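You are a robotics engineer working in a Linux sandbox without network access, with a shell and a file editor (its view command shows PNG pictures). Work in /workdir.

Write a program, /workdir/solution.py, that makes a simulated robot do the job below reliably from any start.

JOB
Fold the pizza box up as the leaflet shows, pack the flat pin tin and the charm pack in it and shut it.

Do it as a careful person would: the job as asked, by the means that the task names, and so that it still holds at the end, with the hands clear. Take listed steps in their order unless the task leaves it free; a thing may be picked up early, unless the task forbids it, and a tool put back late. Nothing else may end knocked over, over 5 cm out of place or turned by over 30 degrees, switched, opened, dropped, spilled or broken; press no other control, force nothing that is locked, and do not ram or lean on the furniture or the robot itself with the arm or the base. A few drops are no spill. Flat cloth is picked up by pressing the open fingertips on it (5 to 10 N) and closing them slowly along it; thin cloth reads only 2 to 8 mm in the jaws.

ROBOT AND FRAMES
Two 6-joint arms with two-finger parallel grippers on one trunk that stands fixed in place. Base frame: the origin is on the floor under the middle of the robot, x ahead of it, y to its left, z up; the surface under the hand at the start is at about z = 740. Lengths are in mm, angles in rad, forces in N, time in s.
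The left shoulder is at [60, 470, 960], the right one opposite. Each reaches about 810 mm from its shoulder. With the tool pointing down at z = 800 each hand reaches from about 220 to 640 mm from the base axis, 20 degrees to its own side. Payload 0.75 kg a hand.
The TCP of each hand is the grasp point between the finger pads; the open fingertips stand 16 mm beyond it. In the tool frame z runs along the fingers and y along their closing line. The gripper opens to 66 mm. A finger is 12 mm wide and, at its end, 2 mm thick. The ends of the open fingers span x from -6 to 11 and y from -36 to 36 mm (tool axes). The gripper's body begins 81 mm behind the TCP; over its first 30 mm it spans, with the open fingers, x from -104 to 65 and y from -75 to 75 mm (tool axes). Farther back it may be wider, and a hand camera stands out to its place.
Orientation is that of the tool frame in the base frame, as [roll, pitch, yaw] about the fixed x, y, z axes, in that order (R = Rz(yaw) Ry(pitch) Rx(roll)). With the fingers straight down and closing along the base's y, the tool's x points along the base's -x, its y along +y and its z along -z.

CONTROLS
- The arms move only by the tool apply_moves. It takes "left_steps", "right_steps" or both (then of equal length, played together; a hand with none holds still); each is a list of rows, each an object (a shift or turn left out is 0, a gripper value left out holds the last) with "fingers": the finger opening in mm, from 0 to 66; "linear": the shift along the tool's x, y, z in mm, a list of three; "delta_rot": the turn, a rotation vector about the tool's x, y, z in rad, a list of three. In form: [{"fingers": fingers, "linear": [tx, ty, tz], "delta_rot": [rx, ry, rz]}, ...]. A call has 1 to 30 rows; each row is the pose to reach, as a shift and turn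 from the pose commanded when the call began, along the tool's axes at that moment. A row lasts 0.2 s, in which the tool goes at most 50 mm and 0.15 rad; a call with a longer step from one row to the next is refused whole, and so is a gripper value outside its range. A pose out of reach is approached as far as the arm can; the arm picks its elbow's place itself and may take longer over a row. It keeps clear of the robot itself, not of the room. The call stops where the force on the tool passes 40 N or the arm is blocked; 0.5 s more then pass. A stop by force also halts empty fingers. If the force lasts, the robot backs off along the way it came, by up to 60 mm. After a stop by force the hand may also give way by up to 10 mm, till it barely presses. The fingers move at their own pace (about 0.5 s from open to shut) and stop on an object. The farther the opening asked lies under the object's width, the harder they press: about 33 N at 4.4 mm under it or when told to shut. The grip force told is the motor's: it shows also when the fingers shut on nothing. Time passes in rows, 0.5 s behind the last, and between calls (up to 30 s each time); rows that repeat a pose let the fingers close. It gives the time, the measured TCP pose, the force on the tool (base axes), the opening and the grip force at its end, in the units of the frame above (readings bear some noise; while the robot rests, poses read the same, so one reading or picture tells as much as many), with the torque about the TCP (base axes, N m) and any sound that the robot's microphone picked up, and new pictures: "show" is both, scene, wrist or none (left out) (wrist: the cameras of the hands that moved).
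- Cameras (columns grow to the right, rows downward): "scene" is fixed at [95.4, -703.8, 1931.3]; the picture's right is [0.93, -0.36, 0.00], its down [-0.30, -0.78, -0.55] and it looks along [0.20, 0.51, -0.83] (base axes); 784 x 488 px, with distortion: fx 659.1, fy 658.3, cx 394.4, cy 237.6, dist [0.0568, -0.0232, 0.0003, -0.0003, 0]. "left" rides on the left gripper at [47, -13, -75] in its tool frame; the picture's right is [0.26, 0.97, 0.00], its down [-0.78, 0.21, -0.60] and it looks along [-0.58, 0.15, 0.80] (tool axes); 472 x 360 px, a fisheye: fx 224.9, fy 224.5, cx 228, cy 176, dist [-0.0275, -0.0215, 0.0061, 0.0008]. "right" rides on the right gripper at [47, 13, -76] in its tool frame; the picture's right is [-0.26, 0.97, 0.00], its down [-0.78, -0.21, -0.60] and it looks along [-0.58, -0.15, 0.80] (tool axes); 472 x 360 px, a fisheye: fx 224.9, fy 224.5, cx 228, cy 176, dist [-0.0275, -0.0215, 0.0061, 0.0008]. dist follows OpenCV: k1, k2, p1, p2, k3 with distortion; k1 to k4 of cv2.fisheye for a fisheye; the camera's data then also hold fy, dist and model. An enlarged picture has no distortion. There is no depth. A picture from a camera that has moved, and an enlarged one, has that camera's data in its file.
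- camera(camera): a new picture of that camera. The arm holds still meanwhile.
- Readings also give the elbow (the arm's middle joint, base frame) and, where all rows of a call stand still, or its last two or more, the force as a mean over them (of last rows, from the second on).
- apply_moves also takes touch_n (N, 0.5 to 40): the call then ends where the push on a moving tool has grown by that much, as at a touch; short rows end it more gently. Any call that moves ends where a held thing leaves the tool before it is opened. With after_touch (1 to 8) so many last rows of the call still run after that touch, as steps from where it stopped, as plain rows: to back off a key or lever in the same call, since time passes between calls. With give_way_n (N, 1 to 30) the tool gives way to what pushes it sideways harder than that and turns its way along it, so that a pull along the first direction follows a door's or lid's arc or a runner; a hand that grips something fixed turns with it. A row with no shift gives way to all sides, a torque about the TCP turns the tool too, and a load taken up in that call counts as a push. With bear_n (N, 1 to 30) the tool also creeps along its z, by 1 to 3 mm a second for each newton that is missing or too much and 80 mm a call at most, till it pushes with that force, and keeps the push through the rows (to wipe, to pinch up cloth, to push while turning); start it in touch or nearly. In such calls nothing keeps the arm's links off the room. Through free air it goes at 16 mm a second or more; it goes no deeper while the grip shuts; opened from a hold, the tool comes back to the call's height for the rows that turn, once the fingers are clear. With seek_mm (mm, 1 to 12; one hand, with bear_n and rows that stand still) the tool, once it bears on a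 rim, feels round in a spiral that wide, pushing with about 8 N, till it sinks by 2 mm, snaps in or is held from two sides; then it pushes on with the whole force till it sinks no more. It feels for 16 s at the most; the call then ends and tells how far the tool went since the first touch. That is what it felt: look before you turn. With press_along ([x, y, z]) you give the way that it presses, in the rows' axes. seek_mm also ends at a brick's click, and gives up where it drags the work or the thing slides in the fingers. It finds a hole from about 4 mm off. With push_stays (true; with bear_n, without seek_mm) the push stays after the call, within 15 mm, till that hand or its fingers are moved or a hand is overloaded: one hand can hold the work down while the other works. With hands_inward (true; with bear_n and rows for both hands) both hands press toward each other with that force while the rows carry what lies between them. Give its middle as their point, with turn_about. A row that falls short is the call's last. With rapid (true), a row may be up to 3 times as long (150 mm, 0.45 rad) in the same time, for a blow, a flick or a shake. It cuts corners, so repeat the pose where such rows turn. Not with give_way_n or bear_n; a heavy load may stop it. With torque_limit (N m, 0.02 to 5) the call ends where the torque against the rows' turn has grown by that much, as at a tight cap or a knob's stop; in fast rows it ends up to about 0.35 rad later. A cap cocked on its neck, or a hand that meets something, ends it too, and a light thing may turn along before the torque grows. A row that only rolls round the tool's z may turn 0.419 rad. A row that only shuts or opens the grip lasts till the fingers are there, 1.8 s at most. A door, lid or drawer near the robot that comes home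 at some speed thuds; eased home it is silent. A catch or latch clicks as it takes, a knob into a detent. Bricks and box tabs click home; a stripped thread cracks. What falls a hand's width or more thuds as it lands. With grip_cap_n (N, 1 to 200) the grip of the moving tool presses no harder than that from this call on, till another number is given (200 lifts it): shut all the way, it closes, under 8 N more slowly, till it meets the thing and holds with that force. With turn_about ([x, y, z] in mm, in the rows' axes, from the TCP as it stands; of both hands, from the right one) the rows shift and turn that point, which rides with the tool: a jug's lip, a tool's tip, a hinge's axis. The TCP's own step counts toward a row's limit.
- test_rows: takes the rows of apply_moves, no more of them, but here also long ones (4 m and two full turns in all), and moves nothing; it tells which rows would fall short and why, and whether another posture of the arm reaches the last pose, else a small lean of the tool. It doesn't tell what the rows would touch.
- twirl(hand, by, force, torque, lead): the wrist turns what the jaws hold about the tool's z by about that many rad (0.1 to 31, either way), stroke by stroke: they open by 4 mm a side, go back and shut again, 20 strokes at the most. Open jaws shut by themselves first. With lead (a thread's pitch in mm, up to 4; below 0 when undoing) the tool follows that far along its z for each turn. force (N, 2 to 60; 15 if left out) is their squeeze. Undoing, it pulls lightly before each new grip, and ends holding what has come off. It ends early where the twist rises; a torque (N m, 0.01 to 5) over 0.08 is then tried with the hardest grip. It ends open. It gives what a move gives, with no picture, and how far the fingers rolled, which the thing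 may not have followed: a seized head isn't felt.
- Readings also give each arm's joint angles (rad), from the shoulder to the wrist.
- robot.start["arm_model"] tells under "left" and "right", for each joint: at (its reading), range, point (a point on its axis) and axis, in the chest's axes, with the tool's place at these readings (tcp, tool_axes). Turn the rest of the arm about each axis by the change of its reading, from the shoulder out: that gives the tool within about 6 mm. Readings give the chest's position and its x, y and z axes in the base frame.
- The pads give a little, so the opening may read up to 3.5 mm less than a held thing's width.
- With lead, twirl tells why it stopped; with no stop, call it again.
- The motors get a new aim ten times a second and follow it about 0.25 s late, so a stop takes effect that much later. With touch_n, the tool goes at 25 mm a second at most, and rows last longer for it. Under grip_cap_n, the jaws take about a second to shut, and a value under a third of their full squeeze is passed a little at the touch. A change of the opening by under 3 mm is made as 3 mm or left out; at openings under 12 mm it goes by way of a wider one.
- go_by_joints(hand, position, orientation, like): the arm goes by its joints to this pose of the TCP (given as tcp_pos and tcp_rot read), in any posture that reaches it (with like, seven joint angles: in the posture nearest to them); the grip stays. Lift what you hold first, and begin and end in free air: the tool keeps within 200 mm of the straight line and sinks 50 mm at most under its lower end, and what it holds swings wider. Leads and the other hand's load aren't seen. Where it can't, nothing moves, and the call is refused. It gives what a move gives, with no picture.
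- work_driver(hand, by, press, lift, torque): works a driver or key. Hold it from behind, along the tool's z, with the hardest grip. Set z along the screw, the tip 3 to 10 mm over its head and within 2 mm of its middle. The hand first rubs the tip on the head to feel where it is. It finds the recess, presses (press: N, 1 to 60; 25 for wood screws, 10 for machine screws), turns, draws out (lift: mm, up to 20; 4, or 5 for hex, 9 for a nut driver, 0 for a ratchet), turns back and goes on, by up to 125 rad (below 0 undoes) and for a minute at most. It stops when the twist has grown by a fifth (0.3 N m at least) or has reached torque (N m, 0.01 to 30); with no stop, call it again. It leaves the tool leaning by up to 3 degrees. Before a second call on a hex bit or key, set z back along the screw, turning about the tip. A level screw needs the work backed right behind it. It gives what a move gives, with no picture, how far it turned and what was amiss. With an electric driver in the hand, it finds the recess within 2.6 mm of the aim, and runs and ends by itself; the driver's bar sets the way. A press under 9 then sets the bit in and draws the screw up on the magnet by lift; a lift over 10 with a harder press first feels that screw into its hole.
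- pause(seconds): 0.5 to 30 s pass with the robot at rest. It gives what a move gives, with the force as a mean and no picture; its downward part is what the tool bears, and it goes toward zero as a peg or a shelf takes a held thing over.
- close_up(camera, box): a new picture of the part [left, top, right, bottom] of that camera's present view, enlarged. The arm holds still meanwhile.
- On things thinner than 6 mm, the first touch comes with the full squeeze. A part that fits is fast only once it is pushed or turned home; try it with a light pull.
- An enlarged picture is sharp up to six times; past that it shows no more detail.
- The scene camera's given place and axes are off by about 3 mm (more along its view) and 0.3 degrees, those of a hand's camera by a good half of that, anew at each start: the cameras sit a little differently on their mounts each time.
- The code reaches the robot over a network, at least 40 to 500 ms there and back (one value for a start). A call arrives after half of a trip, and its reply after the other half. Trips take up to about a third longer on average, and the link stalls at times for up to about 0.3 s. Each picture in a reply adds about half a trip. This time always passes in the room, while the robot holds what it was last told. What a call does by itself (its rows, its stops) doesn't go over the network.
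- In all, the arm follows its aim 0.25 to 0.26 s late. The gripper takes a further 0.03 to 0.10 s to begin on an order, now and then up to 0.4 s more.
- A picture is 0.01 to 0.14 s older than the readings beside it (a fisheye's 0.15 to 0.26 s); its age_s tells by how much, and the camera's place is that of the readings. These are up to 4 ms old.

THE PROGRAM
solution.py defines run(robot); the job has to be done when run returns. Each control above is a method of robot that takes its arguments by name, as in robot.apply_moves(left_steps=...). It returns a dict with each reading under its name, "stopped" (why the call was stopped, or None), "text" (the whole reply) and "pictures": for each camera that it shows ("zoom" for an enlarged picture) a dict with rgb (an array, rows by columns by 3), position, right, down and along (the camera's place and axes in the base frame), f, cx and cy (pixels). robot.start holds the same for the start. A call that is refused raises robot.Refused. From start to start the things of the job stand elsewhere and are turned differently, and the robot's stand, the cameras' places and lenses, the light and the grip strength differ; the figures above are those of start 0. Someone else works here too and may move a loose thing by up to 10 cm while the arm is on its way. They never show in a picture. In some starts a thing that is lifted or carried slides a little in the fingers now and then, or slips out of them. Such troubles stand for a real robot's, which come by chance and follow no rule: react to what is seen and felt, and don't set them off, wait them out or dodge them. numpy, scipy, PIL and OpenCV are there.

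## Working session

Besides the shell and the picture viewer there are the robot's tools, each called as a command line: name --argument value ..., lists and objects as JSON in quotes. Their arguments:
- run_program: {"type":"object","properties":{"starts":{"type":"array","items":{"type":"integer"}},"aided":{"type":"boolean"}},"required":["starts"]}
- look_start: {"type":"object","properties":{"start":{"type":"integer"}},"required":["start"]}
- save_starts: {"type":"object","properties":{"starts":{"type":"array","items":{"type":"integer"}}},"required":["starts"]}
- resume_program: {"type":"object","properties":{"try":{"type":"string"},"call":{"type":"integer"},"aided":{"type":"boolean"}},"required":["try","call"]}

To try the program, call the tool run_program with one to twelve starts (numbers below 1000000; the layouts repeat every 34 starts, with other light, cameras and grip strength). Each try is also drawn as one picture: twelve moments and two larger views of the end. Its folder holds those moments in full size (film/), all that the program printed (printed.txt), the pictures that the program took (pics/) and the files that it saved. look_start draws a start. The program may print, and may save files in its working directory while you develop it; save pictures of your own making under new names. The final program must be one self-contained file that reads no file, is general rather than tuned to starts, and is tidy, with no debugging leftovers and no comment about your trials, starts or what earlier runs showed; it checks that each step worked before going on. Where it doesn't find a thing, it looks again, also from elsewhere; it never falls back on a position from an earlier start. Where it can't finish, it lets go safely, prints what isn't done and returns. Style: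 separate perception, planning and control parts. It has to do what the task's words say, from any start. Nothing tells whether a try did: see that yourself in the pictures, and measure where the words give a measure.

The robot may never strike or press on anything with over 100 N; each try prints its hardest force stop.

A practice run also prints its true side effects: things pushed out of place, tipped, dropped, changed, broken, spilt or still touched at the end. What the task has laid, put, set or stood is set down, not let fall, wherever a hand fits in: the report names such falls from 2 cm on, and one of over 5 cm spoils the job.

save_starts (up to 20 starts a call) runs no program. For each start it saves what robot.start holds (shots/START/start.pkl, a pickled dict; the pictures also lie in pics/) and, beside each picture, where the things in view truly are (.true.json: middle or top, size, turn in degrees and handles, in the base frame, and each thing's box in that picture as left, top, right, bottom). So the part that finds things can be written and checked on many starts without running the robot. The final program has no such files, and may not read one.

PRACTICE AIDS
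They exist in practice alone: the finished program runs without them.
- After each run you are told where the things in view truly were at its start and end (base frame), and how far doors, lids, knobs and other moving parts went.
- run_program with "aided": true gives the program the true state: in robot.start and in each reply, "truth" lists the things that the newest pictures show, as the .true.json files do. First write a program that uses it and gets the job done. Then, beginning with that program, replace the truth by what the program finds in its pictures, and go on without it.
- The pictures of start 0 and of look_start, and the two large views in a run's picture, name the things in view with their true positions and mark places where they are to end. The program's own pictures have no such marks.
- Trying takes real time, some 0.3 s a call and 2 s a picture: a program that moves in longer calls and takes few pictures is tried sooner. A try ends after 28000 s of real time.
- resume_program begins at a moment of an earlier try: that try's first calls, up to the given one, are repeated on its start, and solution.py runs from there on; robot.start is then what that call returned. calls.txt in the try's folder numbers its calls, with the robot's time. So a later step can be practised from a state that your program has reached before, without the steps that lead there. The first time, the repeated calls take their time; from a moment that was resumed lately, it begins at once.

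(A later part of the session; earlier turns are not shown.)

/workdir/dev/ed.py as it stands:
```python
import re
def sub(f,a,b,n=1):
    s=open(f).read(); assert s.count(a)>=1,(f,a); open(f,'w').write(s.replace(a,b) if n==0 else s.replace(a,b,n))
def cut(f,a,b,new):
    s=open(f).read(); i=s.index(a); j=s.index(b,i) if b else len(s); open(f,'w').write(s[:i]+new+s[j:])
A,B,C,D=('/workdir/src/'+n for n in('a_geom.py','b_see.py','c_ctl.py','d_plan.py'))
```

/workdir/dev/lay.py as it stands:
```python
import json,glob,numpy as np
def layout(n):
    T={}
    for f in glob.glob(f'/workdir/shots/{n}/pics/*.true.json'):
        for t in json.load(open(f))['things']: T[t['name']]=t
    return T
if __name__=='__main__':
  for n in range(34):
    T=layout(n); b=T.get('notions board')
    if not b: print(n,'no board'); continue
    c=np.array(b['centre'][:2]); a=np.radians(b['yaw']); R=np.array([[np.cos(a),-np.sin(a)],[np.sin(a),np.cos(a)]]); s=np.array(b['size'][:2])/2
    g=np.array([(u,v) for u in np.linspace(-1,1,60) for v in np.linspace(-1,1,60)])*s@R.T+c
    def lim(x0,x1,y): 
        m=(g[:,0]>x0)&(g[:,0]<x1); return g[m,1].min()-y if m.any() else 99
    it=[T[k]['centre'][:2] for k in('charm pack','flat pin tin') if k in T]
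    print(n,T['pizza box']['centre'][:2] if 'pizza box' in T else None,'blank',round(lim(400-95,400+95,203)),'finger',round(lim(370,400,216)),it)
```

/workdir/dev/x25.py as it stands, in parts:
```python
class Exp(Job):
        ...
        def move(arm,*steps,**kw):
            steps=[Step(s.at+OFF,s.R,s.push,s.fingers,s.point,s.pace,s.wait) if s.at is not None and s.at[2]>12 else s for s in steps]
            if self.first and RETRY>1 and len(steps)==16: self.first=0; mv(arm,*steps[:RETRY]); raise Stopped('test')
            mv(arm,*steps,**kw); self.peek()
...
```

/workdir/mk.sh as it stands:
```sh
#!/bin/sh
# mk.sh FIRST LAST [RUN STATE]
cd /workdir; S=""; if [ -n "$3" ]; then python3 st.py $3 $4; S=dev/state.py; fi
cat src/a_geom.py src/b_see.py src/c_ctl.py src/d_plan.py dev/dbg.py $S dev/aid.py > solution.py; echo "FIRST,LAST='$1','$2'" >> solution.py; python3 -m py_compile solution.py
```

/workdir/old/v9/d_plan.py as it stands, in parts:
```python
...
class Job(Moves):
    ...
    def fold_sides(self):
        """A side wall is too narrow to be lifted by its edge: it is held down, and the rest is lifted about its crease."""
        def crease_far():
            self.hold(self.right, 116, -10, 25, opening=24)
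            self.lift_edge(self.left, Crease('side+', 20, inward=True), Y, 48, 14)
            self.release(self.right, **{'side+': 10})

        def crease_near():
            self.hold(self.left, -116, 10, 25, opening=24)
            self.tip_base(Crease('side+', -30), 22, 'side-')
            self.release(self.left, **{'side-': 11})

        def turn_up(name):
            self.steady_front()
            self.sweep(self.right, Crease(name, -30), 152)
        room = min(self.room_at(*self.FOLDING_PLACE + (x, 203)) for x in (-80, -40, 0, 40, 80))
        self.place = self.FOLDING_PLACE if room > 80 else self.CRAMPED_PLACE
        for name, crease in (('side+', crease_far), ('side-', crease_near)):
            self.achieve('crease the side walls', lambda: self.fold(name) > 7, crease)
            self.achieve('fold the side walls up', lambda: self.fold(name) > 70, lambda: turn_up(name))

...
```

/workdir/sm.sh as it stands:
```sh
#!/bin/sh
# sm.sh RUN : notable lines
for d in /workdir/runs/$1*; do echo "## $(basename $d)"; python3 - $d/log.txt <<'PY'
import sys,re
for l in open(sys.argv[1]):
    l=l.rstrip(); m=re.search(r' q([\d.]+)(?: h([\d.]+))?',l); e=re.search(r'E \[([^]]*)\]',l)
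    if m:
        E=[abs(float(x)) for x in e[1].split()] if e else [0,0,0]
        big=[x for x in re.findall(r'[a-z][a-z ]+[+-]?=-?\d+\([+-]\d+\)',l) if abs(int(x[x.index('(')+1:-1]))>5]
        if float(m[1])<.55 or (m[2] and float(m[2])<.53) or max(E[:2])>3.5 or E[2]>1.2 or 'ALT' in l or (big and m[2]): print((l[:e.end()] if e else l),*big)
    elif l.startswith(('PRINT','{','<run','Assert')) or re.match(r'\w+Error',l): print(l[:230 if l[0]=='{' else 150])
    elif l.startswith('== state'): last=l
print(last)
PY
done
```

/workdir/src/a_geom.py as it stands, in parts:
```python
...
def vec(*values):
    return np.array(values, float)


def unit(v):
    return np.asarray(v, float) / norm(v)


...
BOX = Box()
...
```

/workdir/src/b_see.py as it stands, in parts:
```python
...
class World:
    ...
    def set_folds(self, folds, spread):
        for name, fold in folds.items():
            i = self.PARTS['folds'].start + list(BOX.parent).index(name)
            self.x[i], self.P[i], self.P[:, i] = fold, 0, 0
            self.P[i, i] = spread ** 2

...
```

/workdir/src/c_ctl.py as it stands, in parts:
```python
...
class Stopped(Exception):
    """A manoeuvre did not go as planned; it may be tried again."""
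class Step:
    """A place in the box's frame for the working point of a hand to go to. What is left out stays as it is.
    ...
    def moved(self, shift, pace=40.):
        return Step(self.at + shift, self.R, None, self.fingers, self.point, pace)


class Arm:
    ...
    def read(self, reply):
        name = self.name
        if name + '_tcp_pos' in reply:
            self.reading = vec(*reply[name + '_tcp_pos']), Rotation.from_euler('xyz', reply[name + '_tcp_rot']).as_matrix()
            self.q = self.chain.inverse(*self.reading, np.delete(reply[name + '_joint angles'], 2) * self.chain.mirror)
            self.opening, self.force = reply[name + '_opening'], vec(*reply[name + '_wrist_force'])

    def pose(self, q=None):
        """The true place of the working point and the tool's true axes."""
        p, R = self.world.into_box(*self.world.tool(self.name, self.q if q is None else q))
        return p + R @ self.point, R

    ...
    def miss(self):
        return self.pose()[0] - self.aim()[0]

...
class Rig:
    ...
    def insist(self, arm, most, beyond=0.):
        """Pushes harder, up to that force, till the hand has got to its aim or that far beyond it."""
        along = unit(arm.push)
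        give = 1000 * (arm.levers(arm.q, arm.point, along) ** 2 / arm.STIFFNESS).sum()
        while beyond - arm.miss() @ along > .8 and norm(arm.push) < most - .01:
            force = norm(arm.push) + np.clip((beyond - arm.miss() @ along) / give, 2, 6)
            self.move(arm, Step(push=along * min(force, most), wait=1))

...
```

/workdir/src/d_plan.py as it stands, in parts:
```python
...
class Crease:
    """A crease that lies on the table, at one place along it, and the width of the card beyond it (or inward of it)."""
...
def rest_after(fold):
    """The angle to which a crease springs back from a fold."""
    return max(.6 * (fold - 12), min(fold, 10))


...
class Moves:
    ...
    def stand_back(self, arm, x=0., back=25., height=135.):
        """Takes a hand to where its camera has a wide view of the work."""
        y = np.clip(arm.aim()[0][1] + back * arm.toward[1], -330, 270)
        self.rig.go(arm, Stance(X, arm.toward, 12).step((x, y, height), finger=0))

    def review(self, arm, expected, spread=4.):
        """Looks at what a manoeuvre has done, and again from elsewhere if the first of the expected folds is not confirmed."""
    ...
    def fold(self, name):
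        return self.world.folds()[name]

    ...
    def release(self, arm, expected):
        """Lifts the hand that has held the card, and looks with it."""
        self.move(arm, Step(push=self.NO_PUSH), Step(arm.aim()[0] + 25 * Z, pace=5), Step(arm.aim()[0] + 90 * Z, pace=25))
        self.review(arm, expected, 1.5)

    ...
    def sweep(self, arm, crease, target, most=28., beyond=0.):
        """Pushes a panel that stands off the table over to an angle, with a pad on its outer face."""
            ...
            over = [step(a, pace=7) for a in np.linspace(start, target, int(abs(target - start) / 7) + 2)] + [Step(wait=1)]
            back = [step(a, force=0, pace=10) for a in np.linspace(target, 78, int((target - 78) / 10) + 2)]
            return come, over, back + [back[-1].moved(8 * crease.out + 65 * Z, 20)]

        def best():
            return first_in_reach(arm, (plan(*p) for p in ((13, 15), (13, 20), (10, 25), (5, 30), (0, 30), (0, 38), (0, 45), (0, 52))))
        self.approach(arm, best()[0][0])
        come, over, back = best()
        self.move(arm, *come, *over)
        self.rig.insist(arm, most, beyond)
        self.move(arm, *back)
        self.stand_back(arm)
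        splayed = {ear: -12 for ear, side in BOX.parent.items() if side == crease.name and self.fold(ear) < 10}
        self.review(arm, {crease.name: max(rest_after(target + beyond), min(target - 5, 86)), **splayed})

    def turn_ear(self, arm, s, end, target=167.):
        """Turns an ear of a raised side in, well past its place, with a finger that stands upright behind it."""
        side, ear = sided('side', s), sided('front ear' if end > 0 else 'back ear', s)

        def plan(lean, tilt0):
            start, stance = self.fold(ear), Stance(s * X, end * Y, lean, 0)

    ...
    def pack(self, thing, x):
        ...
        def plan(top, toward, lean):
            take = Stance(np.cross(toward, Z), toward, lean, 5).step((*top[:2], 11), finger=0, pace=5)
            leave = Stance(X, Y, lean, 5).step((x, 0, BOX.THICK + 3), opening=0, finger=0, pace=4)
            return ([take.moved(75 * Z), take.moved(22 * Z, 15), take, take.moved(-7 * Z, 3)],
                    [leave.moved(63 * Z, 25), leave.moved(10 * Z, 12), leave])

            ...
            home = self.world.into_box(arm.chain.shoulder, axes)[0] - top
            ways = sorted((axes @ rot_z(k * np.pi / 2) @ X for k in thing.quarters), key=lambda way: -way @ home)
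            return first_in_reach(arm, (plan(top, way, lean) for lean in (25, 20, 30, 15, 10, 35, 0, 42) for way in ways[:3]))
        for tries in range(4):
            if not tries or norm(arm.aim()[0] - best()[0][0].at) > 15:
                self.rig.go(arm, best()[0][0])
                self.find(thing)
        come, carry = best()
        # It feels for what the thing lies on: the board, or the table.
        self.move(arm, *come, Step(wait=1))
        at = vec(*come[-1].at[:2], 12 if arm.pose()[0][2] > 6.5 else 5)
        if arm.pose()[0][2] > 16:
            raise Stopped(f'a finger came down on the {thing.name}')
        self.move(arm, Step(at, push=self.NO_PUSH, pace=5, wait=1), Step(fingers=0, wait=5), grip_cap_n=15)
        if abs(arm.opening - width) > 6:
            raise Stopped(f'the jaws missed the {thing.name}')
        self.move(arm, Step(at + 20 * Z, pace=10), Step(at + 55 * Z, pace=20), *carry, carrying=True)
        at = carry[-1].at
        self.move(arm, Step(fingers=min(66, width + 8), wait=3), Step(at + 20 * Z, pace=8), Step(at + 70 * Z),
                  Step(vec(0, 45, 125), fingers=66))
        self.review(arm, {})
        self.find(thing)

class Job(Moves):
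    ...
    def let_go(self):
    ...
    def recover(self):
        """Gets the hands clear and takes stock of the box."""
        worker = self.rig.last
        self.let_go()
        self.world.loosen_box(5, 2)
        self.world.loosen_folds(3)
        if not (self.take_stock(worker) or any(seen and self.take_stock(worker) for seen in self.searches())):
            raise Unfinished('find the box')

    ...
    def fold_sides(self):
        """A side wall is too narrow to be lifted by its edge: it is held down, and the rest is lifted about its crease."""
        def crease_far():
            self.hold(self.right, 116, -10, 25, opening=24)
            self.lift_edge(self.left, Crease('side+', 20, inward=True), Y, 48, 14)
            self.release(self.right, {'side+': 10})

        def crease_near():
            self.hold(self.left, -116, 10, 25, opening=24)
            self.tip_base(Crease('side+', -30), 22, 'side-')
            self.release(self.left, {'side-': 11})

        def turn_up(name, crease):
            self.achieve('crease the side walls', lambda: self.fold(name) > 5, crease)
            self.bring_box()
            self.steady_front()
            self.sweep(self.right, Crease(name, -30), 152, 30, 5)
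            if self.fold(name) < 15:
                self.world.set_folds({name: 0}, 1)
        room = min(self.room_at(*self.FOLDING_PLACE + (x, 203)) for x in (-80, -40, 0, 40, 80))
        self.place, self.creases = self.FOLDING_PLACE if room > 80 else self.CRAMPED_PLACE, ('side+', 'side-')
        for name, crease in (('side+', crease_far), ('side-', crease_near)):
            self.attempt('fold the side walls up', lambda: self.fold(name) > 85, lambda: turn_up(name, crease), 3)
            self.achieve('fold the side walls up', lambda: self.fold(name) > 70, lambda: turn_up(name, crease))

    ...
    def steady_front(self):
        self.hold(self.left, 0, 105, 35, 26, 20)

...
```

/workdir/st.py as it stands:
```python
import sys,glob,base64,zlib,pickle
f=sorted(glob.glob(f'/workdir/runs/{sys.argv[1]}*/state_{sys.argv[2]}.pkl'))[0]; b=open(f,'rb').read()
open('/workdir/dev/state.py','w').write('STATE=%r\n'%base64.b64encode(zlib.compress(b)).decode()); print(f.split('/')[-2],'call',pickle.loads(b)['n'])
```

```bash
cd /workdir && python3 - <<'E'
exec(open('dev/ed.py').read())
sub(D,"""        self.move(arm, *come, *over)
        self.rig.insist(arm, most, beyond)
        self.move(arm, *back)
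        self.stand_back(arm)
        splayed = {ear: -12 for ear, side in BOX.parent.items() if side == crease.name and self.fold(ear) < 10}
        self.review(arm, {crease.name: max(rest_after(target + beyond), min(target - 5, 86)), **splayed})
""","""        self.move(arm, *come, *over)
        missed = most > 0 and arm.miss() @ unit(arm.push) > 6
        self.rig.insist(arm, most, beyond)
        self.move(arm, *back)
        self.stand_back(arm)
        if missed:
            # Nothing pushed back, so the panel is not up, whatever a picture may suggest.
            self.review(arm, {crease.name: self.fold(crease.name)})
            self.world.set_folds({crease.name: min(self.fold(crease.name), 65)}, 6)
        else:
            splayed = {ear: -17 for ear, side in BOX.parent.items() if side == crease.name and self.fold(ear) < 10}
            self.review(arm, {crease.name: max(rest_after(target + beyond), min(target - 5, 86)), **splayed})
""")
sub(D,"""            self.release(self.right, {'side+': 10})
""","""            self.world.set_folds({'side+': 10}, 1)
            self.release(self.right, {})
""")
sub(D,"""            self.release(self.left, {'side-': 11})
""","""            self.world.set_folds({'side-': 11}, 1)
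            self.release(self.left, {})
""")
sub(D,"""            self.steady_front()
            self.sweep(self.right, Crease(name, -30), 152, 30, 5)
""","""            self.steady_front()
            self.creases = (name,)
            self.sweep(self.right, Crease(name, -30), 152, 30, 5)
""")
sub(D,"""        self.place, self.creases = self.FOLDING_PLACE if room > 80 else self.CRAMPED_PLACE, ('side+', 'side-')
""","""        self.place = self.FOLDING_PLACE if room > 80 else self.CRAMPED_PLACE
""")
sub(D,"""            return ([take.moved(75 * Z), take.moved(22 * Z, 15), take, take.moved(-7 * Z, 3)],""","""            return ([take.moved(75 * Z), take.moved(22 * Z, 15), take.moved(3 * Z, 5), take.moved(-7 * Z, 3)],""")
sub(D,"""        # It feels for what the thing lies on: the board, or the table.
        self.move(arm, *come, Step(wait=1))
        at = vec(*come[-1].at[:2], 12 if arm.pose()[0][2] > 6.5 else 5)
        if arm.pose()[0][2] > 16:
            raise Stopped(f'a finger came down on the {thing.name}')
""","""        # It feels for what the thing lies on: the board, or the table.
        for steps, highest in ((come[:-1], 19), (come[-1:], 13)):
            self.move(arm, *steps, Step(wait=1))
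            if arm.pose()[0][2] > highest:
                raise Stopped(f'a finger came down on the {thing.name}')
        at = vec(*come[-1].at[:2], 12 if arm.pose()[0][2] > 6.5 else 5)
""")
E
grep -h " l pack " runs/117*/log.txt | awk '$0 ~ / 4\.\] err/' | cut -c1-100; ./mk.sh calibrate finish && python3 dev/dry.py | tail -2
```

```text
#276 l pack [ 99. 295.   4.] err [ 2.3 -1.2  6.9] F [-6.  3. 13.] o 66.0
#287 l pack [ 15. 263.   4.] err [ 1.3 -1.   6.7] F [-10.   6.  16.] o 65.7
#288 l pack [ 16. 274.   4.] err [ 2.  -1.1  7. ] F [-10.   8.  16.] o 65.9
#299 l pack [-11. 364.   4.] err [ 3.  -0.2  6.8] F [-14.   7.  24.] o 65.9
#286 l pack [-10. 276.   4.] err [0.5 2.  6.4] F [-15.  10.  21.] o 65.9
#297 l pack [ 81. 235.   4.] err [2.8 0.4 6.9] F [-9.  6. 14.] o 65.9
#439 l pack [-82. 225.   4.] err [ 1.2 -3.1  6.5] F [-11.  10.  22.] o 65.1
#450 l pack [ 11. 259.   4.] err [ 0.7 -2.4  6.9] F [-14.   9.  21.] o 65.5
#288 l pack [ 58. 219.   4.] err [ 2.7 -0.6  6.9] F [-9.  7. 15.] o 65.8
#299 l pack [ 77. 313.   4.] err [ 2.1 -1.9  6.7] F [-10.   5.  18.] o 66.0
#288 l pack [-58. 340.   4.] err [ 4.2 -2.8  6.8] F [-13.   7.  20.] o 65.5
#317 l pack [-21. 360.   4.] err [0.4 1.1 7.2] F [-13.   8.  24.] o 66.0
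{'rows': 2558.0, ('sweep', 'right'): 0.73, ('turn_ear', 'left'): 0.77, ('stand_back', 'left'): 0.72, ('sweep', 'left'): 0.73}
{('take_wall', 'right'): 0.21, ('tip_base', 'right'): 0.16, ('turn_ear', 'right'): 0.11, ('lower_lid', 'left'): 0.2}
```

```bash
cd /workdir && python3 - <<'E'
exec(open('dev/ed.py').read())
sub(D,"take.moved(3 * Z, 5), take.moved(-7 * Z, 3)]","take.moved(7 * Z, 5), take.moved(-7 * Z, 4)]")
sub(D,"((come[:-1], 19), (come[-1:], 13))","((come[:-1], 23.5), (come[-1:], 16))")
sub(D,"""        worker = self.rig.last
        self.let_go()
""","""        worker = self.rig.last
        self.left.lost = self.right.lost = True
        self.let_go()
""")
E
sed -i 's/for x in re.findall(r.\[a-z\]\[a-z \]+\[+-\]?=-?\\d+\\(\[+-\]\\d+\\).,l) if /&not re.search(r"ear.=-",x) and /' sm.sh; grep big= sm.sh; ./mk.sh calibrate finish && python3 dev/dry.py | tail -1
```

```text
        big=[x for x in re.findall(r'[a-z][a-z ]+[+-]?=-?\d+\([+-]\d+\)',l) if not re.search(r"ear.=-",x) and abs(int(x[x.index('(')+1:-1]))>5]
{('take_wall', 'right'): 0.21, ('tip_base', 'right'): 0.16, ('turn_ear', 'right'): 0.11, ('lower_lid', 'left'): 0.2}
```

run_program --starts '[29,31,32,33,34,35]' --aided true

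```text
start 29: the program ran to its end; ended at 827 s after 367 calls; force stops 0; side effects: none; picture: runs/130_start29/film.png
truly, at the start (base frame, mm): pizza box middle [390.0, -90.0, 741.0], turned 180.0 degrees; flat pin tin middle [515.0, 238.0, 756.0], turned 97.0 degrees; pizza box inside top [390.0, -92.0, 743.0], turned 180.0 degrees; charm pack middle [423.0, 221.0, 756.0], turned 106.0 degrees; pizza box right side middle [274.0, -90.0, 741.0], turned to 0.0 degrees (shut 90.0, open 0.0); pizza box right front ear middle [274.0, 32.0, 741.0], turned to -0.0 degrees (shut 90.0, open 0.0); pizza box front wall middle [390.0, 31.0, 741.0], turned to -0.0 degrees (shut 90.0, open 0.0); pizza box right back ear middle [274.0, -211.0, 741.0], turned to 0.0 degrees (shut 90.0, open 0.0); pizza box inner wall middle [390.0, 86.0, 741.0], turned to 0.0 degrees (shut 90.0, open 0.0); pizza box wall top middle [390.0, 59.0, 741.0], turned to -0.0 degrees (shut 90.0, open 0.0); notions board middle [469.0, 230.0, 744.0], turned 101.0 degrees; pizza box back wall middle [390.0, -212.0, 741.0], turned to -0.0 degrees (shut 90.0, open 0.0); pizza box left side middle [506.0, -90.0, 741.0], turned to 0.0 degrees (shut 90.0, open 0.0); pizza box left front ear middle [506.0, 32.0, 741.0], turned to -0.0 degrees (shut 90.0, open 0.0); pizza box right lid wing middle [284.0, -331.0, 741.0], turned to 0.0 degrees (shut 90.0, open 0.0); pizza box left back ear middle [506.0, -211.0, 741.0], turned to 0.0 degrees (shut 90.0, open 0.0)
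truly, at the end (base frame, mm): pizza box middle [398.0, -39.0, 741.0], turned 179.0 degrees; notions board middle [471.0, 228.0, 744.0], turned 101.0 degrees; pizza box wall top middle [399.0, 54.0, 790.0], turned to 93.8 degrees (shut 90.0, open 0.0); pizza box front wall middle [400.0, 57.0, 766.0], turned to 89.4 degrees (shut 90.0, open 0.0); pizza box inner wall middle [399.0, 50.0, 766.0], turned to 85.4 degrees (shut 90.0, open 0.0); pizza box lid middle [398.0, -46.0, 788.0], turned to 93.9 degrees (shut 90.0, open 0.0); pizza box right side middle [306.0, -38.0, 766.0], turned to 89.7 degrees (shut 90.0, open 0.0); pizza box right lid wing middle [311.0, -42.0, 769.0], turned to 91.8 degrees (shut 90.0, open 0.0); pizza box back wall middle [396.0, -137.0, 766.0], turned to 87.5 degrees (shut 90.0, open 0.0); pizza box left side middle [489.0, -41.0, 766.0], turned to 91.3 degrees (shut 90.0, open 0.0)
truly, parts that move: pizza box right side turns from 90 (shut) to 0 (open) degrees: 0 at the start, -0.6 to 151.6 on the way, 89.7 at the end; pizza box right front ear turns from 90 (shut) to 0 (open) degrees: -0 at the start, -37.2 to 165.1 on the way, 89.6 at the end; pizza box front wall turns from 90 (shut) to 0 (open) degrees: -0 at the start, -0 to 90.5 on the way, 89.4 at the end; pizza box right back ear turns from 90 (shut) to 0 (open) degrees: 0 at the start, -37.7 to 163.5 on the way, 90 at the end; pizza box inner wall turns from 90 (shut) to 0 (open) degrees: 0 at the start, 0 to 110.9 on the way, 85.4 at the end; pizza box wall top turns from 90 (shut) to 0 (open) degrees: -0 at the start, -0.1 to 98 on the way, 93.8 at the end; pizza box back wall turns from 90 (shut) to 0 (open) degrees: -0 at the start, -0 to 90.5 on the way, 87.5 at the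 end; pizza box left side turns from 90 (shut) to 0 (open) degrees: 0 at the start, 0 to 152.5 on the way, 91.3 at the end
Trying again to pack the charm pack: the jaws missed the charm pack

start 31: the program ran to its end; ended at 687 s after 346 calls; force stops 0; side effects: none; picture: runs/130_start31/film.png
truly, at the start (base frame, mm): pizza box middle [440.0, -40.0, 741.0], turned 180.0 degrees; flat pin tin middle [352.0, 299.0, 756.0], turned -63.0 degrees; pizza box inside top [440.0, -42.0, 743.0], turned 180.0 degrees; charm pack middle [432.0, 348.0, 756.0], turned -54.0 degrees; pizza box right side middle [324.0, -40.0, 741.0], turned to 0.0 degrees (shut 90.0, open 0.0); pizza box right back ear middle [324.0, -161.0, 741.0], turned to 0.0 degrees (shut 90.0, open 0.0); pizza box back wall middle [440.0, -162.0, 741.0], turned to -0.0 degrees (shut 90.0, open 0.0); notions board middle [392.0, 324.0, 744.0], turned -59.0 degrees; pizza box right front ear middle [324.0, 82.0, 741.0], turned to -0.0 degrees (shut 90.0, open 0.0); pizza box inner wall middle [440.0, 136.0, 741.0], turned to 0.0 degrees (shut 90.0, open 0.0); pizza box front wall middle [440.0, 81.0, 741.0], turned to -0.0 degrees (shut 90.0, open 0.0); pizza box wall top middle [440.0, 109.0, 741.0], turned to -0.0 degrees (shut 90.0, open 0.0); pizza box right lid wing middle [334.0, -281.0, 741.0], turned to 0.0 degrees (shut 90.0, open 0.0); pizza box left side middle [556.0, -40.0, 741.0], turned to 0.0 degrees (shut 90.0, open 0.0); pizza box lid middle [440.0, -278.0, 741.0], turned to 0.0 degrees (shut 90.0, open 0.0); pizza box left back ear middle [556.0, -161.0, 741.0], turned to 0.0 degrees (shut 90.0, open 0.0)
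truly, at the end (base frame, mm): notions board middle [393.0, 323.0, 744.0], turned -59.0 degrees; pizza box wall top middle [402.0, 57.0, 790.0], turned to 94.0 degrees (shut 90.0, open 0.0); pizza box front wall middle [402.0, 60.0, 766.0], turned to 89.4 degrees (shut 90.0, open 0.0); pizza box inner wall middle [402.0, 53.0, 766.0], turned to 85.2 degrees (shut 90.0, open 0.0); pizza box lid middle [402.0, -44.0, 789.0], turned to 93.6 degrees (shut 90.0, open 0.0); pizza box right side middle [311.0, -37.0, 766.0], turned to 89.7 degrees (shut 90.0, open 0.0); pizza box left side middle [494.0, -36.0, 766.0], turned to 90.0 degrees (shut 90.0, open 0.0); pizza box back wall middle [403.0, -134.0, 766.0], turned to 87.5 degrees (shut 90.0, open 0.0)
truly, parts that move: pizza box right side turns from 90 (shut) to 0 (open) degrees: 0 at the start, -0.1 to 150.1 on the way, 89.7 at the end; pizza box right back ear turns from 90 (shut) to 0 (open) degrees: 0 at the start, -31.8 to 162.9 on the way, 89.4 at the end; pizza box back wall turns from 90 (shut) to 0 (open) degrees: -0 at the start, -0 to 90.5 on the way, 87.5 at the end; pizza box right front ear turns from 90 (shut) to 0 (open) degrees: -0 at the start, -31.4 to 159.9 on the way, 90.6 at the end; pizza box inner wall turns from 90 (shut) to 0 (open) degrees: 0 at the start, 0 to 108.8 on the way, 85.2 at the end; pizza box front wall turns from 90 (shut) to 0 (open) degrees: -0 at the start, -0 to 90.5 on the way, 89.4 at the end; pizza box wall top turns from 90 (shut) to 0 (open) degrees: -0 at the start, -0 to 97.5 on the way, 94 at the end; pizza box right lid wing turns from 90 (shut) to 0 (open) degrees: 0 at the start, 0 to 162.9 on the way, 87.9 at the end

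start 32: the program ran to its end; ended at 647 s after 336 calls; force stops 0; side effects: none; picture: runs/130_start32/film.png
truly, at the start (base frame, mm): pizza box middle [390.0, -90.0, 741.0], turned -180.0 degrees; flat pin tin middle [443.0, 258.0, 756.0], turned 75.0 degrees; pizza box inside top [390.0, -92.0, 743.0], turned -180.0 degrees; charm pack middle [351.0, 275.0, 756.0], turned 84.0 degrees; pizza box right side middle [274.0, -90.0, 741.0], turned to 0.0 degrees (shut 90.0, open 0.0); pizza box front wall middle [390.0, 31.0, 741.0], turned to -0.0 degrees (shut 90.0, open 0.0); pizza box right front ear middle [274.0, 32.0, 741.0], turned to -0.0 degrees (shut 90.0, open 0.0); pizza box back wall middle [390.0, -212.0, 741.0], turned to -0.0 degrees (shut 90.0, open 0.0); notions board middle [397.0, 267.0, 744.0], turned 79.0 degrees; pizza box right back ear middle [274.0, -211.0, 741.0], turned to 0.0 degrees (shut 90.0, open 0.0); pizza box wall top middle [390.0, 59.0, 741.0], turned to -0.0 degrees (shut 90.0, open 0.0); pizza box left side middle [506.0, -90.0, 741.0], turned to 0.0 degrees (shut 90.0, open 0.0); pizza box inner wall middle [390.0, 86.0, 741.0], turned to 0.0 degrees (shut 90.0, open 0.0); pizza box left front ear middle [506.0, 32.0, 741.0], turned to -0.0 degrees (shut 90.0, open 0.0); pizza box left back ear middle [506.0, -211.0, 741.0], turned to 0.0 degrees (shut 90.0, open 0.0); pizza box lid middle [390.0, -328.0, 741.0], turned to 0.0 degrees (shut 90.0, open 0.0)
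truly, at the end (base frame, mm): pizza box middle [406.0, -48.0, 741.0], turned -179.0 degrees; flat pin tin middle [443.0, 258.0, 756.0], turned 75.0 degrees; pizza box inside top [406.0, -50.0, 743.0], turned -179.0 degrees; charm pack middle [351.0, 275.0, 756.0], turned 84.0 degrees; pizza box lid flap middle [409.0, -383.0, 818.0], turned to 1.4 degrees (shut 90.0, open 0.0); notions board middle [397.0, 267.0, 744.0], turned 79.0 degrees; pizza box lid middle [408.0, -279.0, 777.0], turned to 18.0 degrees (shut 90.0, open 0.0); pizza box wall top middle [405.0, 45.0, 790.0], turned to 92.0 degrees (shut 90.0, open 0.0); pizza box right lid wing middle [302.0, -283.0, 779.0], turned to 1.3 degrees (shut 90.0, open 0.0); pizza box front wall middle [405.0, 49.0, 766.0], turned to 89.4 degrees (shut 90.0, open 0.0); pizza box inner wall middle [405.0, 41.0, 766.0], turned to 87.2 degrees (shut 90.0, open 0.0); pizza box left lid wing middle [515.0, -281.0, 779.0], turned to 1.2 degrees (shut 90.0, open 0.0); pizza box right side middle [314.0, -49.0, 766.0], turned to 89.4 degrees (shut 90.0, open 0.0); pizza box back wall middle [407.0, -170.0, 743.0], turned to 3.1 degrees (shut 90.0, open 0.0); pizza box left side middle [498.0, -47.0, 766.0], turned to 90.0 degrees (shut 90.0, open 0.0); pizza box right back ear middle [343.0, -144.0, 766.0], turned to 86.8 degrees (shut 90.0, open 0.0)
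truly, parts that move: pizza box right side turns from 90 (shut) to 0 (open) degrees: 0 at the start, 0 to 152.7 on the way, 89.4 at the end; pizza box front wall turns from 90 (shut) to 0 (open) degrees: -0 at the start, -0 to 90 on the way, 89.4 at the end; pizza box right front ear turns from 90 (shut) to 0 (open) degrees: -0 at the start, -41.8 to 162.4 on the way, 89.6 at the end; pizza box back wall turns from 90 (shut) to 0 (open) degrees: -0 at the start, -0.4 to 19 on the way, 3.1 at the end; pizza box right back ear turns from 90 (shut) to 0 (open) degrees: 0 at the start, -42.2 to 164.8 on the way, 86.8 at the end; pizza box wall top turns from 90 (shut) to 0 (open) degrees: -0 at the start, -0 to 97.4 on the way, 92 at the end; pizza box left side turns from 90 (shut) to 0 (open) degrees: 0 at the start, 0 to 151.6 on the way, 90 at the end; pizza box inner wall turns from 90 (shut) to 0 (open) degrees: 0 at the start, 0 to 110.9 on the way, 87.2 at the end
Trying again to fold the wings up: the jaws missed the card
Trying again to fold the wings up: the jaws missed the card
w
    assert BAD[0]<6,'lost'
           ^^^^^^^^
AssertionError: lost

start 33: the program ran to its end; ended at 835 s after 370 calls; force stops 0; side effects: none; picture: runs/130_start33/film.png
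truly, at the start (base frame, mm): pizza box middle [390.0, -90.0, 741.0], turned -180.0 degrees; flat pin tin middle [438.0, 211.0, 756.0], turned -90.0 degrees; pizza box inside top [390.0, -92.0, 743.0], turned -180.0 degrees; charm pack middle [532.0, 217.0, 756.0], turned -81.0 degrees; pizza box inner wall middle [390.0, 86.0, 741.0], turned to 0.0 degrees (shut 90.0, open 0.0); pizza box wall top middle [390.0, 59.0, 741.0], turned to -0.0 degrees (shut 90.0, open 0.0); notions board middle [485.0, 214.0, 744.0], turned -86.0 degrees; pizza box front wall middle [390.0, 31.0, 741.0], turned to -0.0 degrees (shut 90.0, open 0.0); pizza box right front ear middle [274.0, 32.0, 741.0], turned to -0.0 degrees (shut 90.0, open 0.0); pizza box left front ear middle [506.0, 32.0, 741.0], turned to -0.0 degrees (shut 90.0, open 0.0); pizza box right side middle [274.0, -90.0, 741.0], turned to 0.0 degrees (shut 90.0, open 0.0); pizza box right back ear middle [274.0, -211.0, 741.0], turned to 0.0 degrees (shut 90.0, open 0.0); pizza box back wall middle [390.0, -212.0, 741.0], turned to -0.0 degrees (shut 90.0, open 0.0); pizza box left side middle [506.0, -90.0, 741.0], turned to 0.0 degrees (shut 90.0, open 0.0); pizza box right lid wing middle [284.0, -331.0, 741.0], turned to 0.0 degrees (shut 90.0, open 0.0); pizza box left back ear middle [506.0, -211.0, 741.0], turned to 0.0 degrees (shut 90.0, open 0.0)
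truly, at the end (base frame, mm): notions board middle [484.0, 214.0, 744.0], turned -86.0 degrees; pizza box wall top middle [405.0, 55.0, 790.0], turned to 93.9 degrees (shut 90.0, open 0.0); pizza box front wall middle [405.0, 58.0, 766.0], turned to 89.4 degrees (shut 90.0, open 0.0); pizza box inner wall middle [405.0, 51.0, 766.0], turned to 85.3 degrees (shut 90.0, open 0.0); pizza box lid middle [405.0, -46.0, 788.0], turned to 93.8 degrees (shut 90.0, open 0.0); pizza box right side middle [313.0, -39.0, 766.0], turned to 89.7 degrees (shut 90.0, open 0.0); pizza box right lid wing middle [318.0, -43.0, 769.0], turned to 90.4 degrees (shut 90.0, open 0.0); pizza box left side middle [497.0, -38.0, 766.0], turned to 89.9 degrees (shut 90.0, open 0.0); pizza box back wall middle [405.0, -136.0, 766.0], turned to 87.5 degrees (shut 90.0, open 0.0)
truly, parts that move: pizza box inner wall turns from 90 (shut) to 0 (open) degrees: 0 at the start, 0 to 109.8 on the way, 85.3 at the end; pizza box wall top turns from 90 (shut) to 0 (open) degrees: -0 at the start, -0 to 97.4 on the way, 93.9 at the end; pizza box front wall turns from 90 (shut) to 0 (open) degrees: -0 at the start, -0 to 90.7 on the way, 89.4 at the end; pizza box right front ear turns from 90 (shut) to 0 (open) degrees: -0 at the start, -39.3 to 164.3 on the way, 89.6 at the end; pizza box left front ear turns from 90 (shut) to 0 (open) degrees: -0 at the start, -41.4 to 163.3 on the way, 89.6 at the end; pizza box right side turns from 90 (shut) to 0 (open) degrees: 0 at the start, 0 to 152.1 on the way, 89.7 at the end; pizza box right back ear turns from 90 (shut) to 0 (open) degrees: 0 at the start, -39.7 to 162.8 on the way, 89.4 at the end; pizza box back wall turns from 90 (shut) to 0 (open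) degrees: -0 at the start, -0 to 90.5 on the way, 87.5 at the end

start 34: the program ran to its end; ended at 684 s after 344 calls; force stops 0; side effects: none; picture: runs/130_start34/film.png
truly, at the start (base frame, mm): pizza box middle [440.0, -40.0, 741.0], turned -180.0 degrees; flat pin tin middle [358.0, 365.0, 756.0], turned 158.0 degrees; pizza box inside top [440.0, -42.0, 743.0], turned -180.0 degrees; charm pack middle [328.0, 276.0, 756.0], turned 167.0 degrees; notions board middle [343.0, 320.0, 744.0], turned 162.0 degrees; pizza box right side middle [324.0, -40.0, 741.0], turned to 0.0 degrees (shut 90.0, open 0.0); pizza box right front ear middle [324.0, 82.0, 741.0], turned to -0.0 degrees (shut 90.0, open 0.0); pizza box inner wall middle [440.0, 136.0, 741.0], turned to 0.0 degrees (shut 90.0, open 0.0); pizza box right back ear middle [324.0, -161.0, 741.0], turned to 0.0 degrees (shut 90.0, open 0.0); pizza box wall top middle [440.0, 109.0, 741.0], turned to -0.0 degrees (shut 90.0, open 0.0); pizza box front wall middle [440.0, 81.0, 741.0], turned to -0.0 degrees (shut 90.0, open 0.0); pizza box back wall middle [440.0, -162.0, 741.0], turned to -0.0 degrees (shut 90.0, open 0.0); pizza box left front ear middle [556.0, 82.0, 741.0], turned to -0.0 degrees (shut 90.0, open 0.0); pizza box left side middle [556.0, -40.0, 741.0], turned to 0.0 degrees (shut 90.0, open 0.0); pizza box right lid wing middle [334.0, -281.0, 741.0], turned to 0.0 degrees (shut 90.0, open 0.0); pizza box lid middle [440.0, -278.0, 741.0], turned to 0.0 degrees (shut 90.0, open 0.0)
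truly, at the end (base frame, mm): notions board middle [347.0, 318.0, 744.0], turned 162.0 degrees; pizza box wall top middle [407.0, 55.0, 790.0], turned to 93.8 degrees (shut 90.0, open 0.0); pizza box front wall middle [407.0, 59.0, 766.0], turned to 89.4 degrees (shut 90.0, open 0.0); pizza box inner wall middle [406.0, 52.0, 766.0], turned to 85.4 degrees (shut 90.0, open 0.0); pizza box lid middle [405.0, -45.0, 789.0], turned to 93.4 degrees (shut 90.0, open 0.0); pizza box right side middle [313.0, -37.0, 766.0], turned to 89.7 degrees (shut 90.0, open 0.0); pizza box right lid wing middle [318.0, -41.0, 770.0], turned to 91.8 degrees (shut 90.0, open 0.0); pizza box left side middle [496.0, -40.0, 766.0], turned to 90.4 degrees (shut 90.0, open 0.0); pizza box back wall middle [403.0, -136.0, 766.0], turned to 87.5 degrees (shut 90.0, open 0.0); pizza box leaflet middle [784.0, 17.0, 873.0], turned -89.0 degrees
truly, parts that move: pizza box right side turns from 90 (shut) to 0 (open) degrees: 0 at the start, 0 to 150.3 on the way, 89.7 at the end; pizza box right front ear turns from 90 (shut) to 0 (open) degrees: -0 at the start, -32.1 to 159.7 on the way, 89.6 at the end; pizza box inner wall turns from 90 (shut) to 0 (open) degrees: 0 at the start, 0 to 108.9 on the way, 85.4 at the end; pizza box right back ear turns from 90 (shut) to 0 (open) degrees: 0 at the start, -32.5 to 162.2 on the way, 89.4 at the end; pizza box wall top turns from 90 (shut) to 0 (open) degrees: -0 at the start, -0 to 97.9 on the way, 93.8 at the end; pizza box front wall turns from 90 (shut) to 0 (open) degrees: -0 at the start, -0 to 90.5 on the way, 89.4 at the end; pizza box back wall turns from 90 (shut) to 0 (open) degrees: -0 at the start, -0 to 90.5 on the way, 87.5 at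 the end; pizza box left front ear turns from 90 (shut) to 0 (open) degrees: -0 at the start, -38.7 to 165.7 on the way, 89.6 at the end

start 35: the program ran to its end; ended at 822 s after 389 calls; force stops 0; side effects: none; picture: runs/130_start35/film.png
truly, at the start (base frame, mm): pizza box middle [440.0, -90.0, 741.0], turned -180.0 degrees; flat pin tin middle [515.0, 228.0, 756.0], turned 45.0 degrees; pizza box inside top [440.0, -92.0, 743.0], turned -180.0 degrees; charm pack middle [444.0, 290.0, 756.0], turned 54.0 degrees; pizza box right side middle [324.0, -90.0, 741.0], turned to 0.0 degrees (shut 90.0, open 0.0); pizza box right back ear middle [324.0, -211.0, 741.0], turned to 0.0 degrees (shut 90.0, open 0.0); pizza box right front ear middle [324.0, 32.0, 741.0], turned to -0.0 degrees (shut 90.0, open 0.0); pizza box back wall middle [440.0, -212.0, 741.0], turned to -0.0 degrees (shut 90.0, open 0.0); pizza box front wall middle [440.0, 31.0, 741.0], turned to -0.0 degrees (shut 90.0, open 0.0); notions board middle [480.0, 259.0, 744.0], turned 49.0 degrees; pizza box inner wall middle [440.0, 86.0, 741.0], turned to 0.0 degrees (shut 90.0, open 0.0); pizza box wall top middle [440.0, 59.0, 741.0], turned to -0.0 degrees (shut 90.0, open 0.0); pizza box left side middle [556.0, -90.0, 741.0], turned to 0.0 degrees (shut 90.0, open 0.0); pizza box right lid wing middle [334.0, -331.0, 741.0], turned to 0.0 degrees (shut 90.0, open 0.0); pizza box left back ear middle [556.0, -211.0, 741.0], turned to 0.0 degrees (shut 90.0, open 0.0); pizza box left front ear middle [556.0, 32.0, 741.0], turned to -0.0 degrees (shut 90.0, open 0.0)
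truly, at the end (base frame, mm): notions board middle [479.0, 259.0, 744.0], turned 49.0 degrees; pizza box wall top middle [407.0, 55.0, 790.0], turned to 93.8 degrees (shut 90.0, open 0.0); pizza box front wall middle [407.0, 58.0, 766.0], turned to 89.4 degrees (shut 90.0, open 0.0); pizza box inner wall middle [407.0, 51.0, 766.0], turned to 85.3 degrees (shut 90.0, open 0.0); pizza box lid flap middle [407.0, 47.0, 767.0], turned to 86.1 degrees (shut 90.0, open 0.0); pizza box lid middle [406.0, -46.0, 789.0], turned to 93.6 degrees (shut 90.0, open 0.0); pizza box right side middle [314.0, -38.0, 766.0], turned to 89.7 degrees (shut 90.0, open 0.0); pizza box right lid wing middle [319.0, -42.0, 769.0], turned to 90.4 degrees (shut 90.0, open 0.0); pizza box left side middle [498.0, -39.0, 766.0], turned to 89.8 degrees (shut 90.0, open 0.0); pizza box back wall middle [405.0, -136.0, 766.0], turned to 87.5 degrees (shut 90.0, open 0.0)
truly, parts that move: pizza box right side turns from 90 (shut) to 0 (open) degrees: 0 at the start, 0 to 149.5 on the way, 89.7 at the end; pizza box right back ear turns from 90 (shut) to 0 (open) degrees: 0 at the start, -29.9 to 166.3 on the way, 89.4 at the end; pizza box right front ear turns from 90 (shut) to 0 (open) degrees: -0 at the start, -29.6 to 163.2 on the way, 89.6 at the end; pizza box back wall turns from 90 (shut) to 0 (open) degrees: -0 at the start, -0.1 to 90.5 on the way, 87.5 at the end; pizza box front wall turns from 90 (shut) to 0 (open) degrees: -0 at the start, -0 to 90.5 on the way, 89.4 at the end; pizza box inner wall turns from 90 (shut) to 0 (open) degrees: 0 at the start, 0 to 110.3 on the way, 85.3 at the end; pizza box wall top turns from 90 (shut) to 0 (open) degrees: -0 at the start, -0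 to 97.5 on the way, 93.8 at the end; pizza box left side turns from 90 (shut) to 0 (open) degrees: 0 at the start, 0 to 149.9 on the way, 89.8 at the end
```

```bash
cd /workdir && ./sm.sh 130
```

```text
## 130_start29
  #34 S8 drag r n311 q0.54 T [ 400. -101.] -0.4 E [-0.1 -0.2 -0. ]
  #67 S14 sweep r n265 q0.74 h0.75 T [ 398. -100.] -2.3 E [ 1.8  3.8 -0.1]
  #156 S33 lift l n278 q0.71 h0.48 T [ 399. -103.] -1.3 E [-0.  0.  0.]
  #210 S45 lift_edge r n160 q0.61 T [402. -47.] 0.1 E [-0.2  4.4  0.6]
  #221 S47 lift_edge r n154 q0.66 T [402. -47.] 0.1 E [-2.7  5.1  0.5]
  #276 S57 raise_lid r n360 q0.57 T [401. -46.] -0.8 E [-1.3  8.5  1.4]
PRINT Trying again to pack the charm pack: the jaws missed the charm pack
  #313 S64 take_stock r n150 q0.19 T [398. -44.] -0.3 E [-0.3  2.7 -0. ]
{'side-': 90, 'side+': 91, 'front ear-': 90, 'front ear+': 90, 'back ear-': 90, 'back ear+': 90, 'front wall': 89, 'wall top': 90, 'inner wall': 90, 'back wall': 89, 'lid': 92, 'wing-': 95, 'wing+': 96, 'flap': 87}
== state finish at call 367 clock 826.3
## 130_start31
  #192 S40 latch l n411 q0.74 h0.91 T [ 402. -103.] 0.6 E [-1.4 -0.7 -0.7] front ear-=90(-7)
  #199 S42 press_wall l n318 q0.75 h0.97 T [ 402. -103.] 0.7 E [-2.4  0.8 -0.2] front ear-=90(-7)
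  #216 S46 lift_edge r n157 q0.51 T [404. -44.] 0.4 E [-1.4  1.2 -0.3]
  #224 S47 lift r n447 q0.65 h0.60 ALT T [405. -44.] 0.4 E [-1.6  0.6 -0.3]
  #227 S48 lift r n473 q0.64 h0.56 ALT T [405. -44.] 0.4 E [-1.9  0.9 -0.3]
{'side-': 90, 'side+': 90, 'front ear-': 90, 'front ear+': 90, 'back ear-': 88, 'back ear+': 88, 'front wall': 89, 'wall top': 90, 'inner wall': 90, 'back wall': 90, 'lid': 91, 'wing-': 91, 'wing+': 96, 'flap': 87}
== state finish at call 346 clock 687.2
## 130_start32
  #49 S11 crease_far r n168 q0.67 T [ 399. -103.] -0.3 E [3.7 2.3 0.4] side+=-0(+10)
  #63 S14 sweep r n257 q0.70 h0.88 ALT T [ 388. -106.] -4.3 E [ 4.1  3.2 -0.2]
  #66 S15 sweep r n318 q0.69 h0.81 ALT T [ 388. -107.] -4.1 E [ 3.9  1.6 -0.1]
  #95 S21 sweep r n269 q0.77 h0.86 ALT T [ 388. -107.] -4.3 E [ 3.6  2.7 -0.1]
  #98 S22 sweep r n335 q0.77 h0.89 ALT T [ 388. -107.] -4.1 E [ 3.6  2.  -0.1]
  #101 S23 hold r n157 q0.71 T [ 388. -107.] -4.3 E [3.9 0.  0.4]
  #113 S25 crease_far r n167 q0.67 T [ 388. -108.] -4.0 E [4.1 2.5 0.3]
  #117 S26 hold l n233 q0.80 T [ 388. -108.] -3.9 E [3.6 1.3 0.3]
  #133 S28 sweep r n258 q0.68 h0.80 T [ 381. -110.] -7.4 E [4.3 3.  0.2]
  #142 S30 tow r n261 q0.75 T [ 399. -106.] -0.4 E [4.4 4.2 0.2]
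  #150 S32 take_wall r n173 q0.65 T [ 400. -109.] -0.2 E [2.3 4.3 0.2]
  #160 S34 hold l n207 q0.59 T [ 399. -109.] -0.3 E [ 3.9  0.4 -0.1]
  #164 S35 sweep r n232 q0.83 T [ 399. -108.] -0.3 E [ 4.2  0.5 -0. ]
  #261 S54 latch l n411 q0.68 h0.79 T [ 405. -125.] 4.5 E [ 1.   3.5 -0.1] front ear-=90(-6)
  #295 S62 lift_edge r n165 q0.64 T [403. -48.] 0.3 E [1.3 3.9 0.4]
  #303 S63 lift r n443 q0.64 h0.51 ALT T [404. -48.] 0.6 E [2.3 2.1 0.3]
  #306 S64 lift r n214 q0.63 h0.62 ALT T [404. -48.] 0.6 E [3.3 1.9 0.5] lid=19(+24)
PRINT Trying again to fold the wings up: the jaws missed the card
  #319 S66 take_stock l n529 q0.60 h0.17 T [405. -49.] 0.5 E [1.5 1.4 0.3] back wall=3(+9) lid=18(+25)
PRINT Trying again to fold the wings up: the jaws missed the card
  #336 S69 take_stock l n524 q0.60 h0.20 T [406. -49.] 0.6 E [1.2 1.1 0. ] back wall=3(+10) lid=18(+24)
<run_path>.Stopped: the jaws missed the card
AssertionError: lost
== state fold_front at call 278 clock 527.2
## 130_start33
  #7 S0 calibrate l n379 q0.82 T [390. -91.] -0.0 E [-5.8 -3.8 -0.5]
  #10 S1 calibrate l n362 q0.86 T [390. -91.] -0.0 E [-6.  -3.2 -0.5]
  #13 S2 calibrate l n256 q0.83 T [390. -91.] 0.0 E [-6.4 -3.2 -0.9]
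  #17 S3 calibrate r n373 q0.81 T [390. -90.] 0.1 E [-2.1 -4.6 -0.6]
  #20 S4 calibrate r n325 q0.84 T [390. -91.] -0.0 E [-2.  -4.  -0.6]
  #23 S5 calibrate r n200 q0.80 T [390. -91.] 0.0 E [-1.8 -3.7 -0.3]
  #157 S33 lift l n281 q0.74 h0.37 T [ 400. -105.] -0.7 E [0.6 0.8 0.1]
  #187 S39 latch l n331 q0.77 h0.92 ALT T [ 370. -129.] -11.0 E [6.4 4.3 0.3] wall top=32(+16) inner wall=23(-13)
  #190 S40 latch l n402 q0.76 h0.92 ALT T [ 370. -129.] -11.0 E [5.1 6.3 0.4] wall top=32(+14) inner wall=23(-15)
  #194 S41 take_wall r n276 q0.67 T [ 370. -128.] -10.9 E [4.5 1.3 0.1] wall top=32(+14) inner wall=23(-15)
  #243 S51 lift_edge r n150 q0.66 T [405. -43.] 0.6 E [0.3 4.6 0.7]
  #283 S57 sweep r n423 q0.81 h0.75 T [401. -44.] -2.3 E [3.7 1.8 0. ]
{'side-': 90, 'side+': 90, 'front ear-': 90, 'front ear+': 90, 'back ear-': 89, 'back ear+': 89, 'front wall': 89, 'wall top': 90, 'inner wall': 90, 'back wall': 90, 'lid': 92, 'wing-': 93, 'wing+': 96, 'flap': 87}
== state finish at call 370 clock 834.2
## 130_start34
  #7 S0 calibrate l n339 q0.79 T [440. -41.] -0.0 E [-2.7 -7.4  0.1]
  #10 S1 calibrate l n368 q0.87 T [440. -41.] 0.0 E [-3.4 -5.9  0.8]
  #13 S2 calibrate l n235 q0.84 T [440. -41.] 0.0 E [-4.5 -6.8  0.1]
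  #17 S3 calibrate r n370 q0.72 T [440. -40.] 0.1 E [-2.7 -3.9  0.2]
  #20 S4 calibrate r n328 q0.87 T [440. -41.] 0.0 E [-2.4 -4.4  0.4]
  #23 S5 calibrate r n203 q0.74 T [440. -41.] -0.0 E [-2.2 -4.2  0.5]
  #193 S41 latch l n412 q0.73 h0.95 T [406. -99.] 1.2 E [ 0.3 -2.  -1. ] front ear-=90(-8)
  #200 S43 press_wall l n327 q0.74 h0.97 T [406. -99.] 1.1 E [-1.1 -0.5 -0.4] front ear-=90(-7)
  #272 S57 raise_lid r n329 q0.54 T [405. -43.] -0.0 E [ 0.3 -1.6 -0.6]
{'side-': 90, 'side+': 91, 'front ear-': 90, 'front ear+': 90, 'back ear-': 89, 'back ear+': 87, 'front wall': 89, 'wall top': 90, 'inner wall': 90, 'back wall': 89, 'lid': 93, 'wing-': 95, 'wing+': 97, 'flap': 87}
== state finish at call 344 clock 683.6
## 130_start35
  #13 S2 calibrate l n238 q0.86 T [440. -91.] 0.0 E [-3.6 -1.6 -0.5]
  #63 S14 sweep r n272 q0.67 h0.38 T [ 410. -105.] -1.0 E [1.6 2.7 0.1]
  #66 S15 sweep r n336 q0.72 h0.46 T [ 410. -105.] -0.8 E [1.9 1.3 0.2]
  #152 S32 turn_ear r n340 q0.71 h0.50 T [ 412. -105.] 2.2 E [1.  1.3 0. ]
  #155 S33 turn_ear r n393 q0.70 h0.36 T [ 412. -105.] 2.4 E [1.4 1.2 0.3]
  #207 S45 lift l n268 q0.77 h0.41 T [ 410. -105.] 2.3 E [ 0.5 -0.3  0.1]
  #237 S51 latch l n414 q0.63 h0.71 T [ 407. -110.] 3.9 E [ 1.2  3.1 -0.1] front ear-=90(-7)
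  #261 S57 lift_edge r n160 q0.58 T [409. -45.] 0.3 E [1.1 4.3 0.8]
  #316 S67 raise_lid r n336 q0.63 T [408. -41.] -0.7 E [-3.7  2.   0.5]
{'side-': 90, 'side+': 90, 'front ear-': 90, 'front ear+': 90, 'back ear-': 91, 'back ear+': 85, 'front wall': 89, 'wall top': 90, 'inner wall': 90, 'back wall': 90, 'lid': 91, 'wing-': 93, 'wing+': 96, 'flap': 87}
== state finish at call 389 clock 821.4
```

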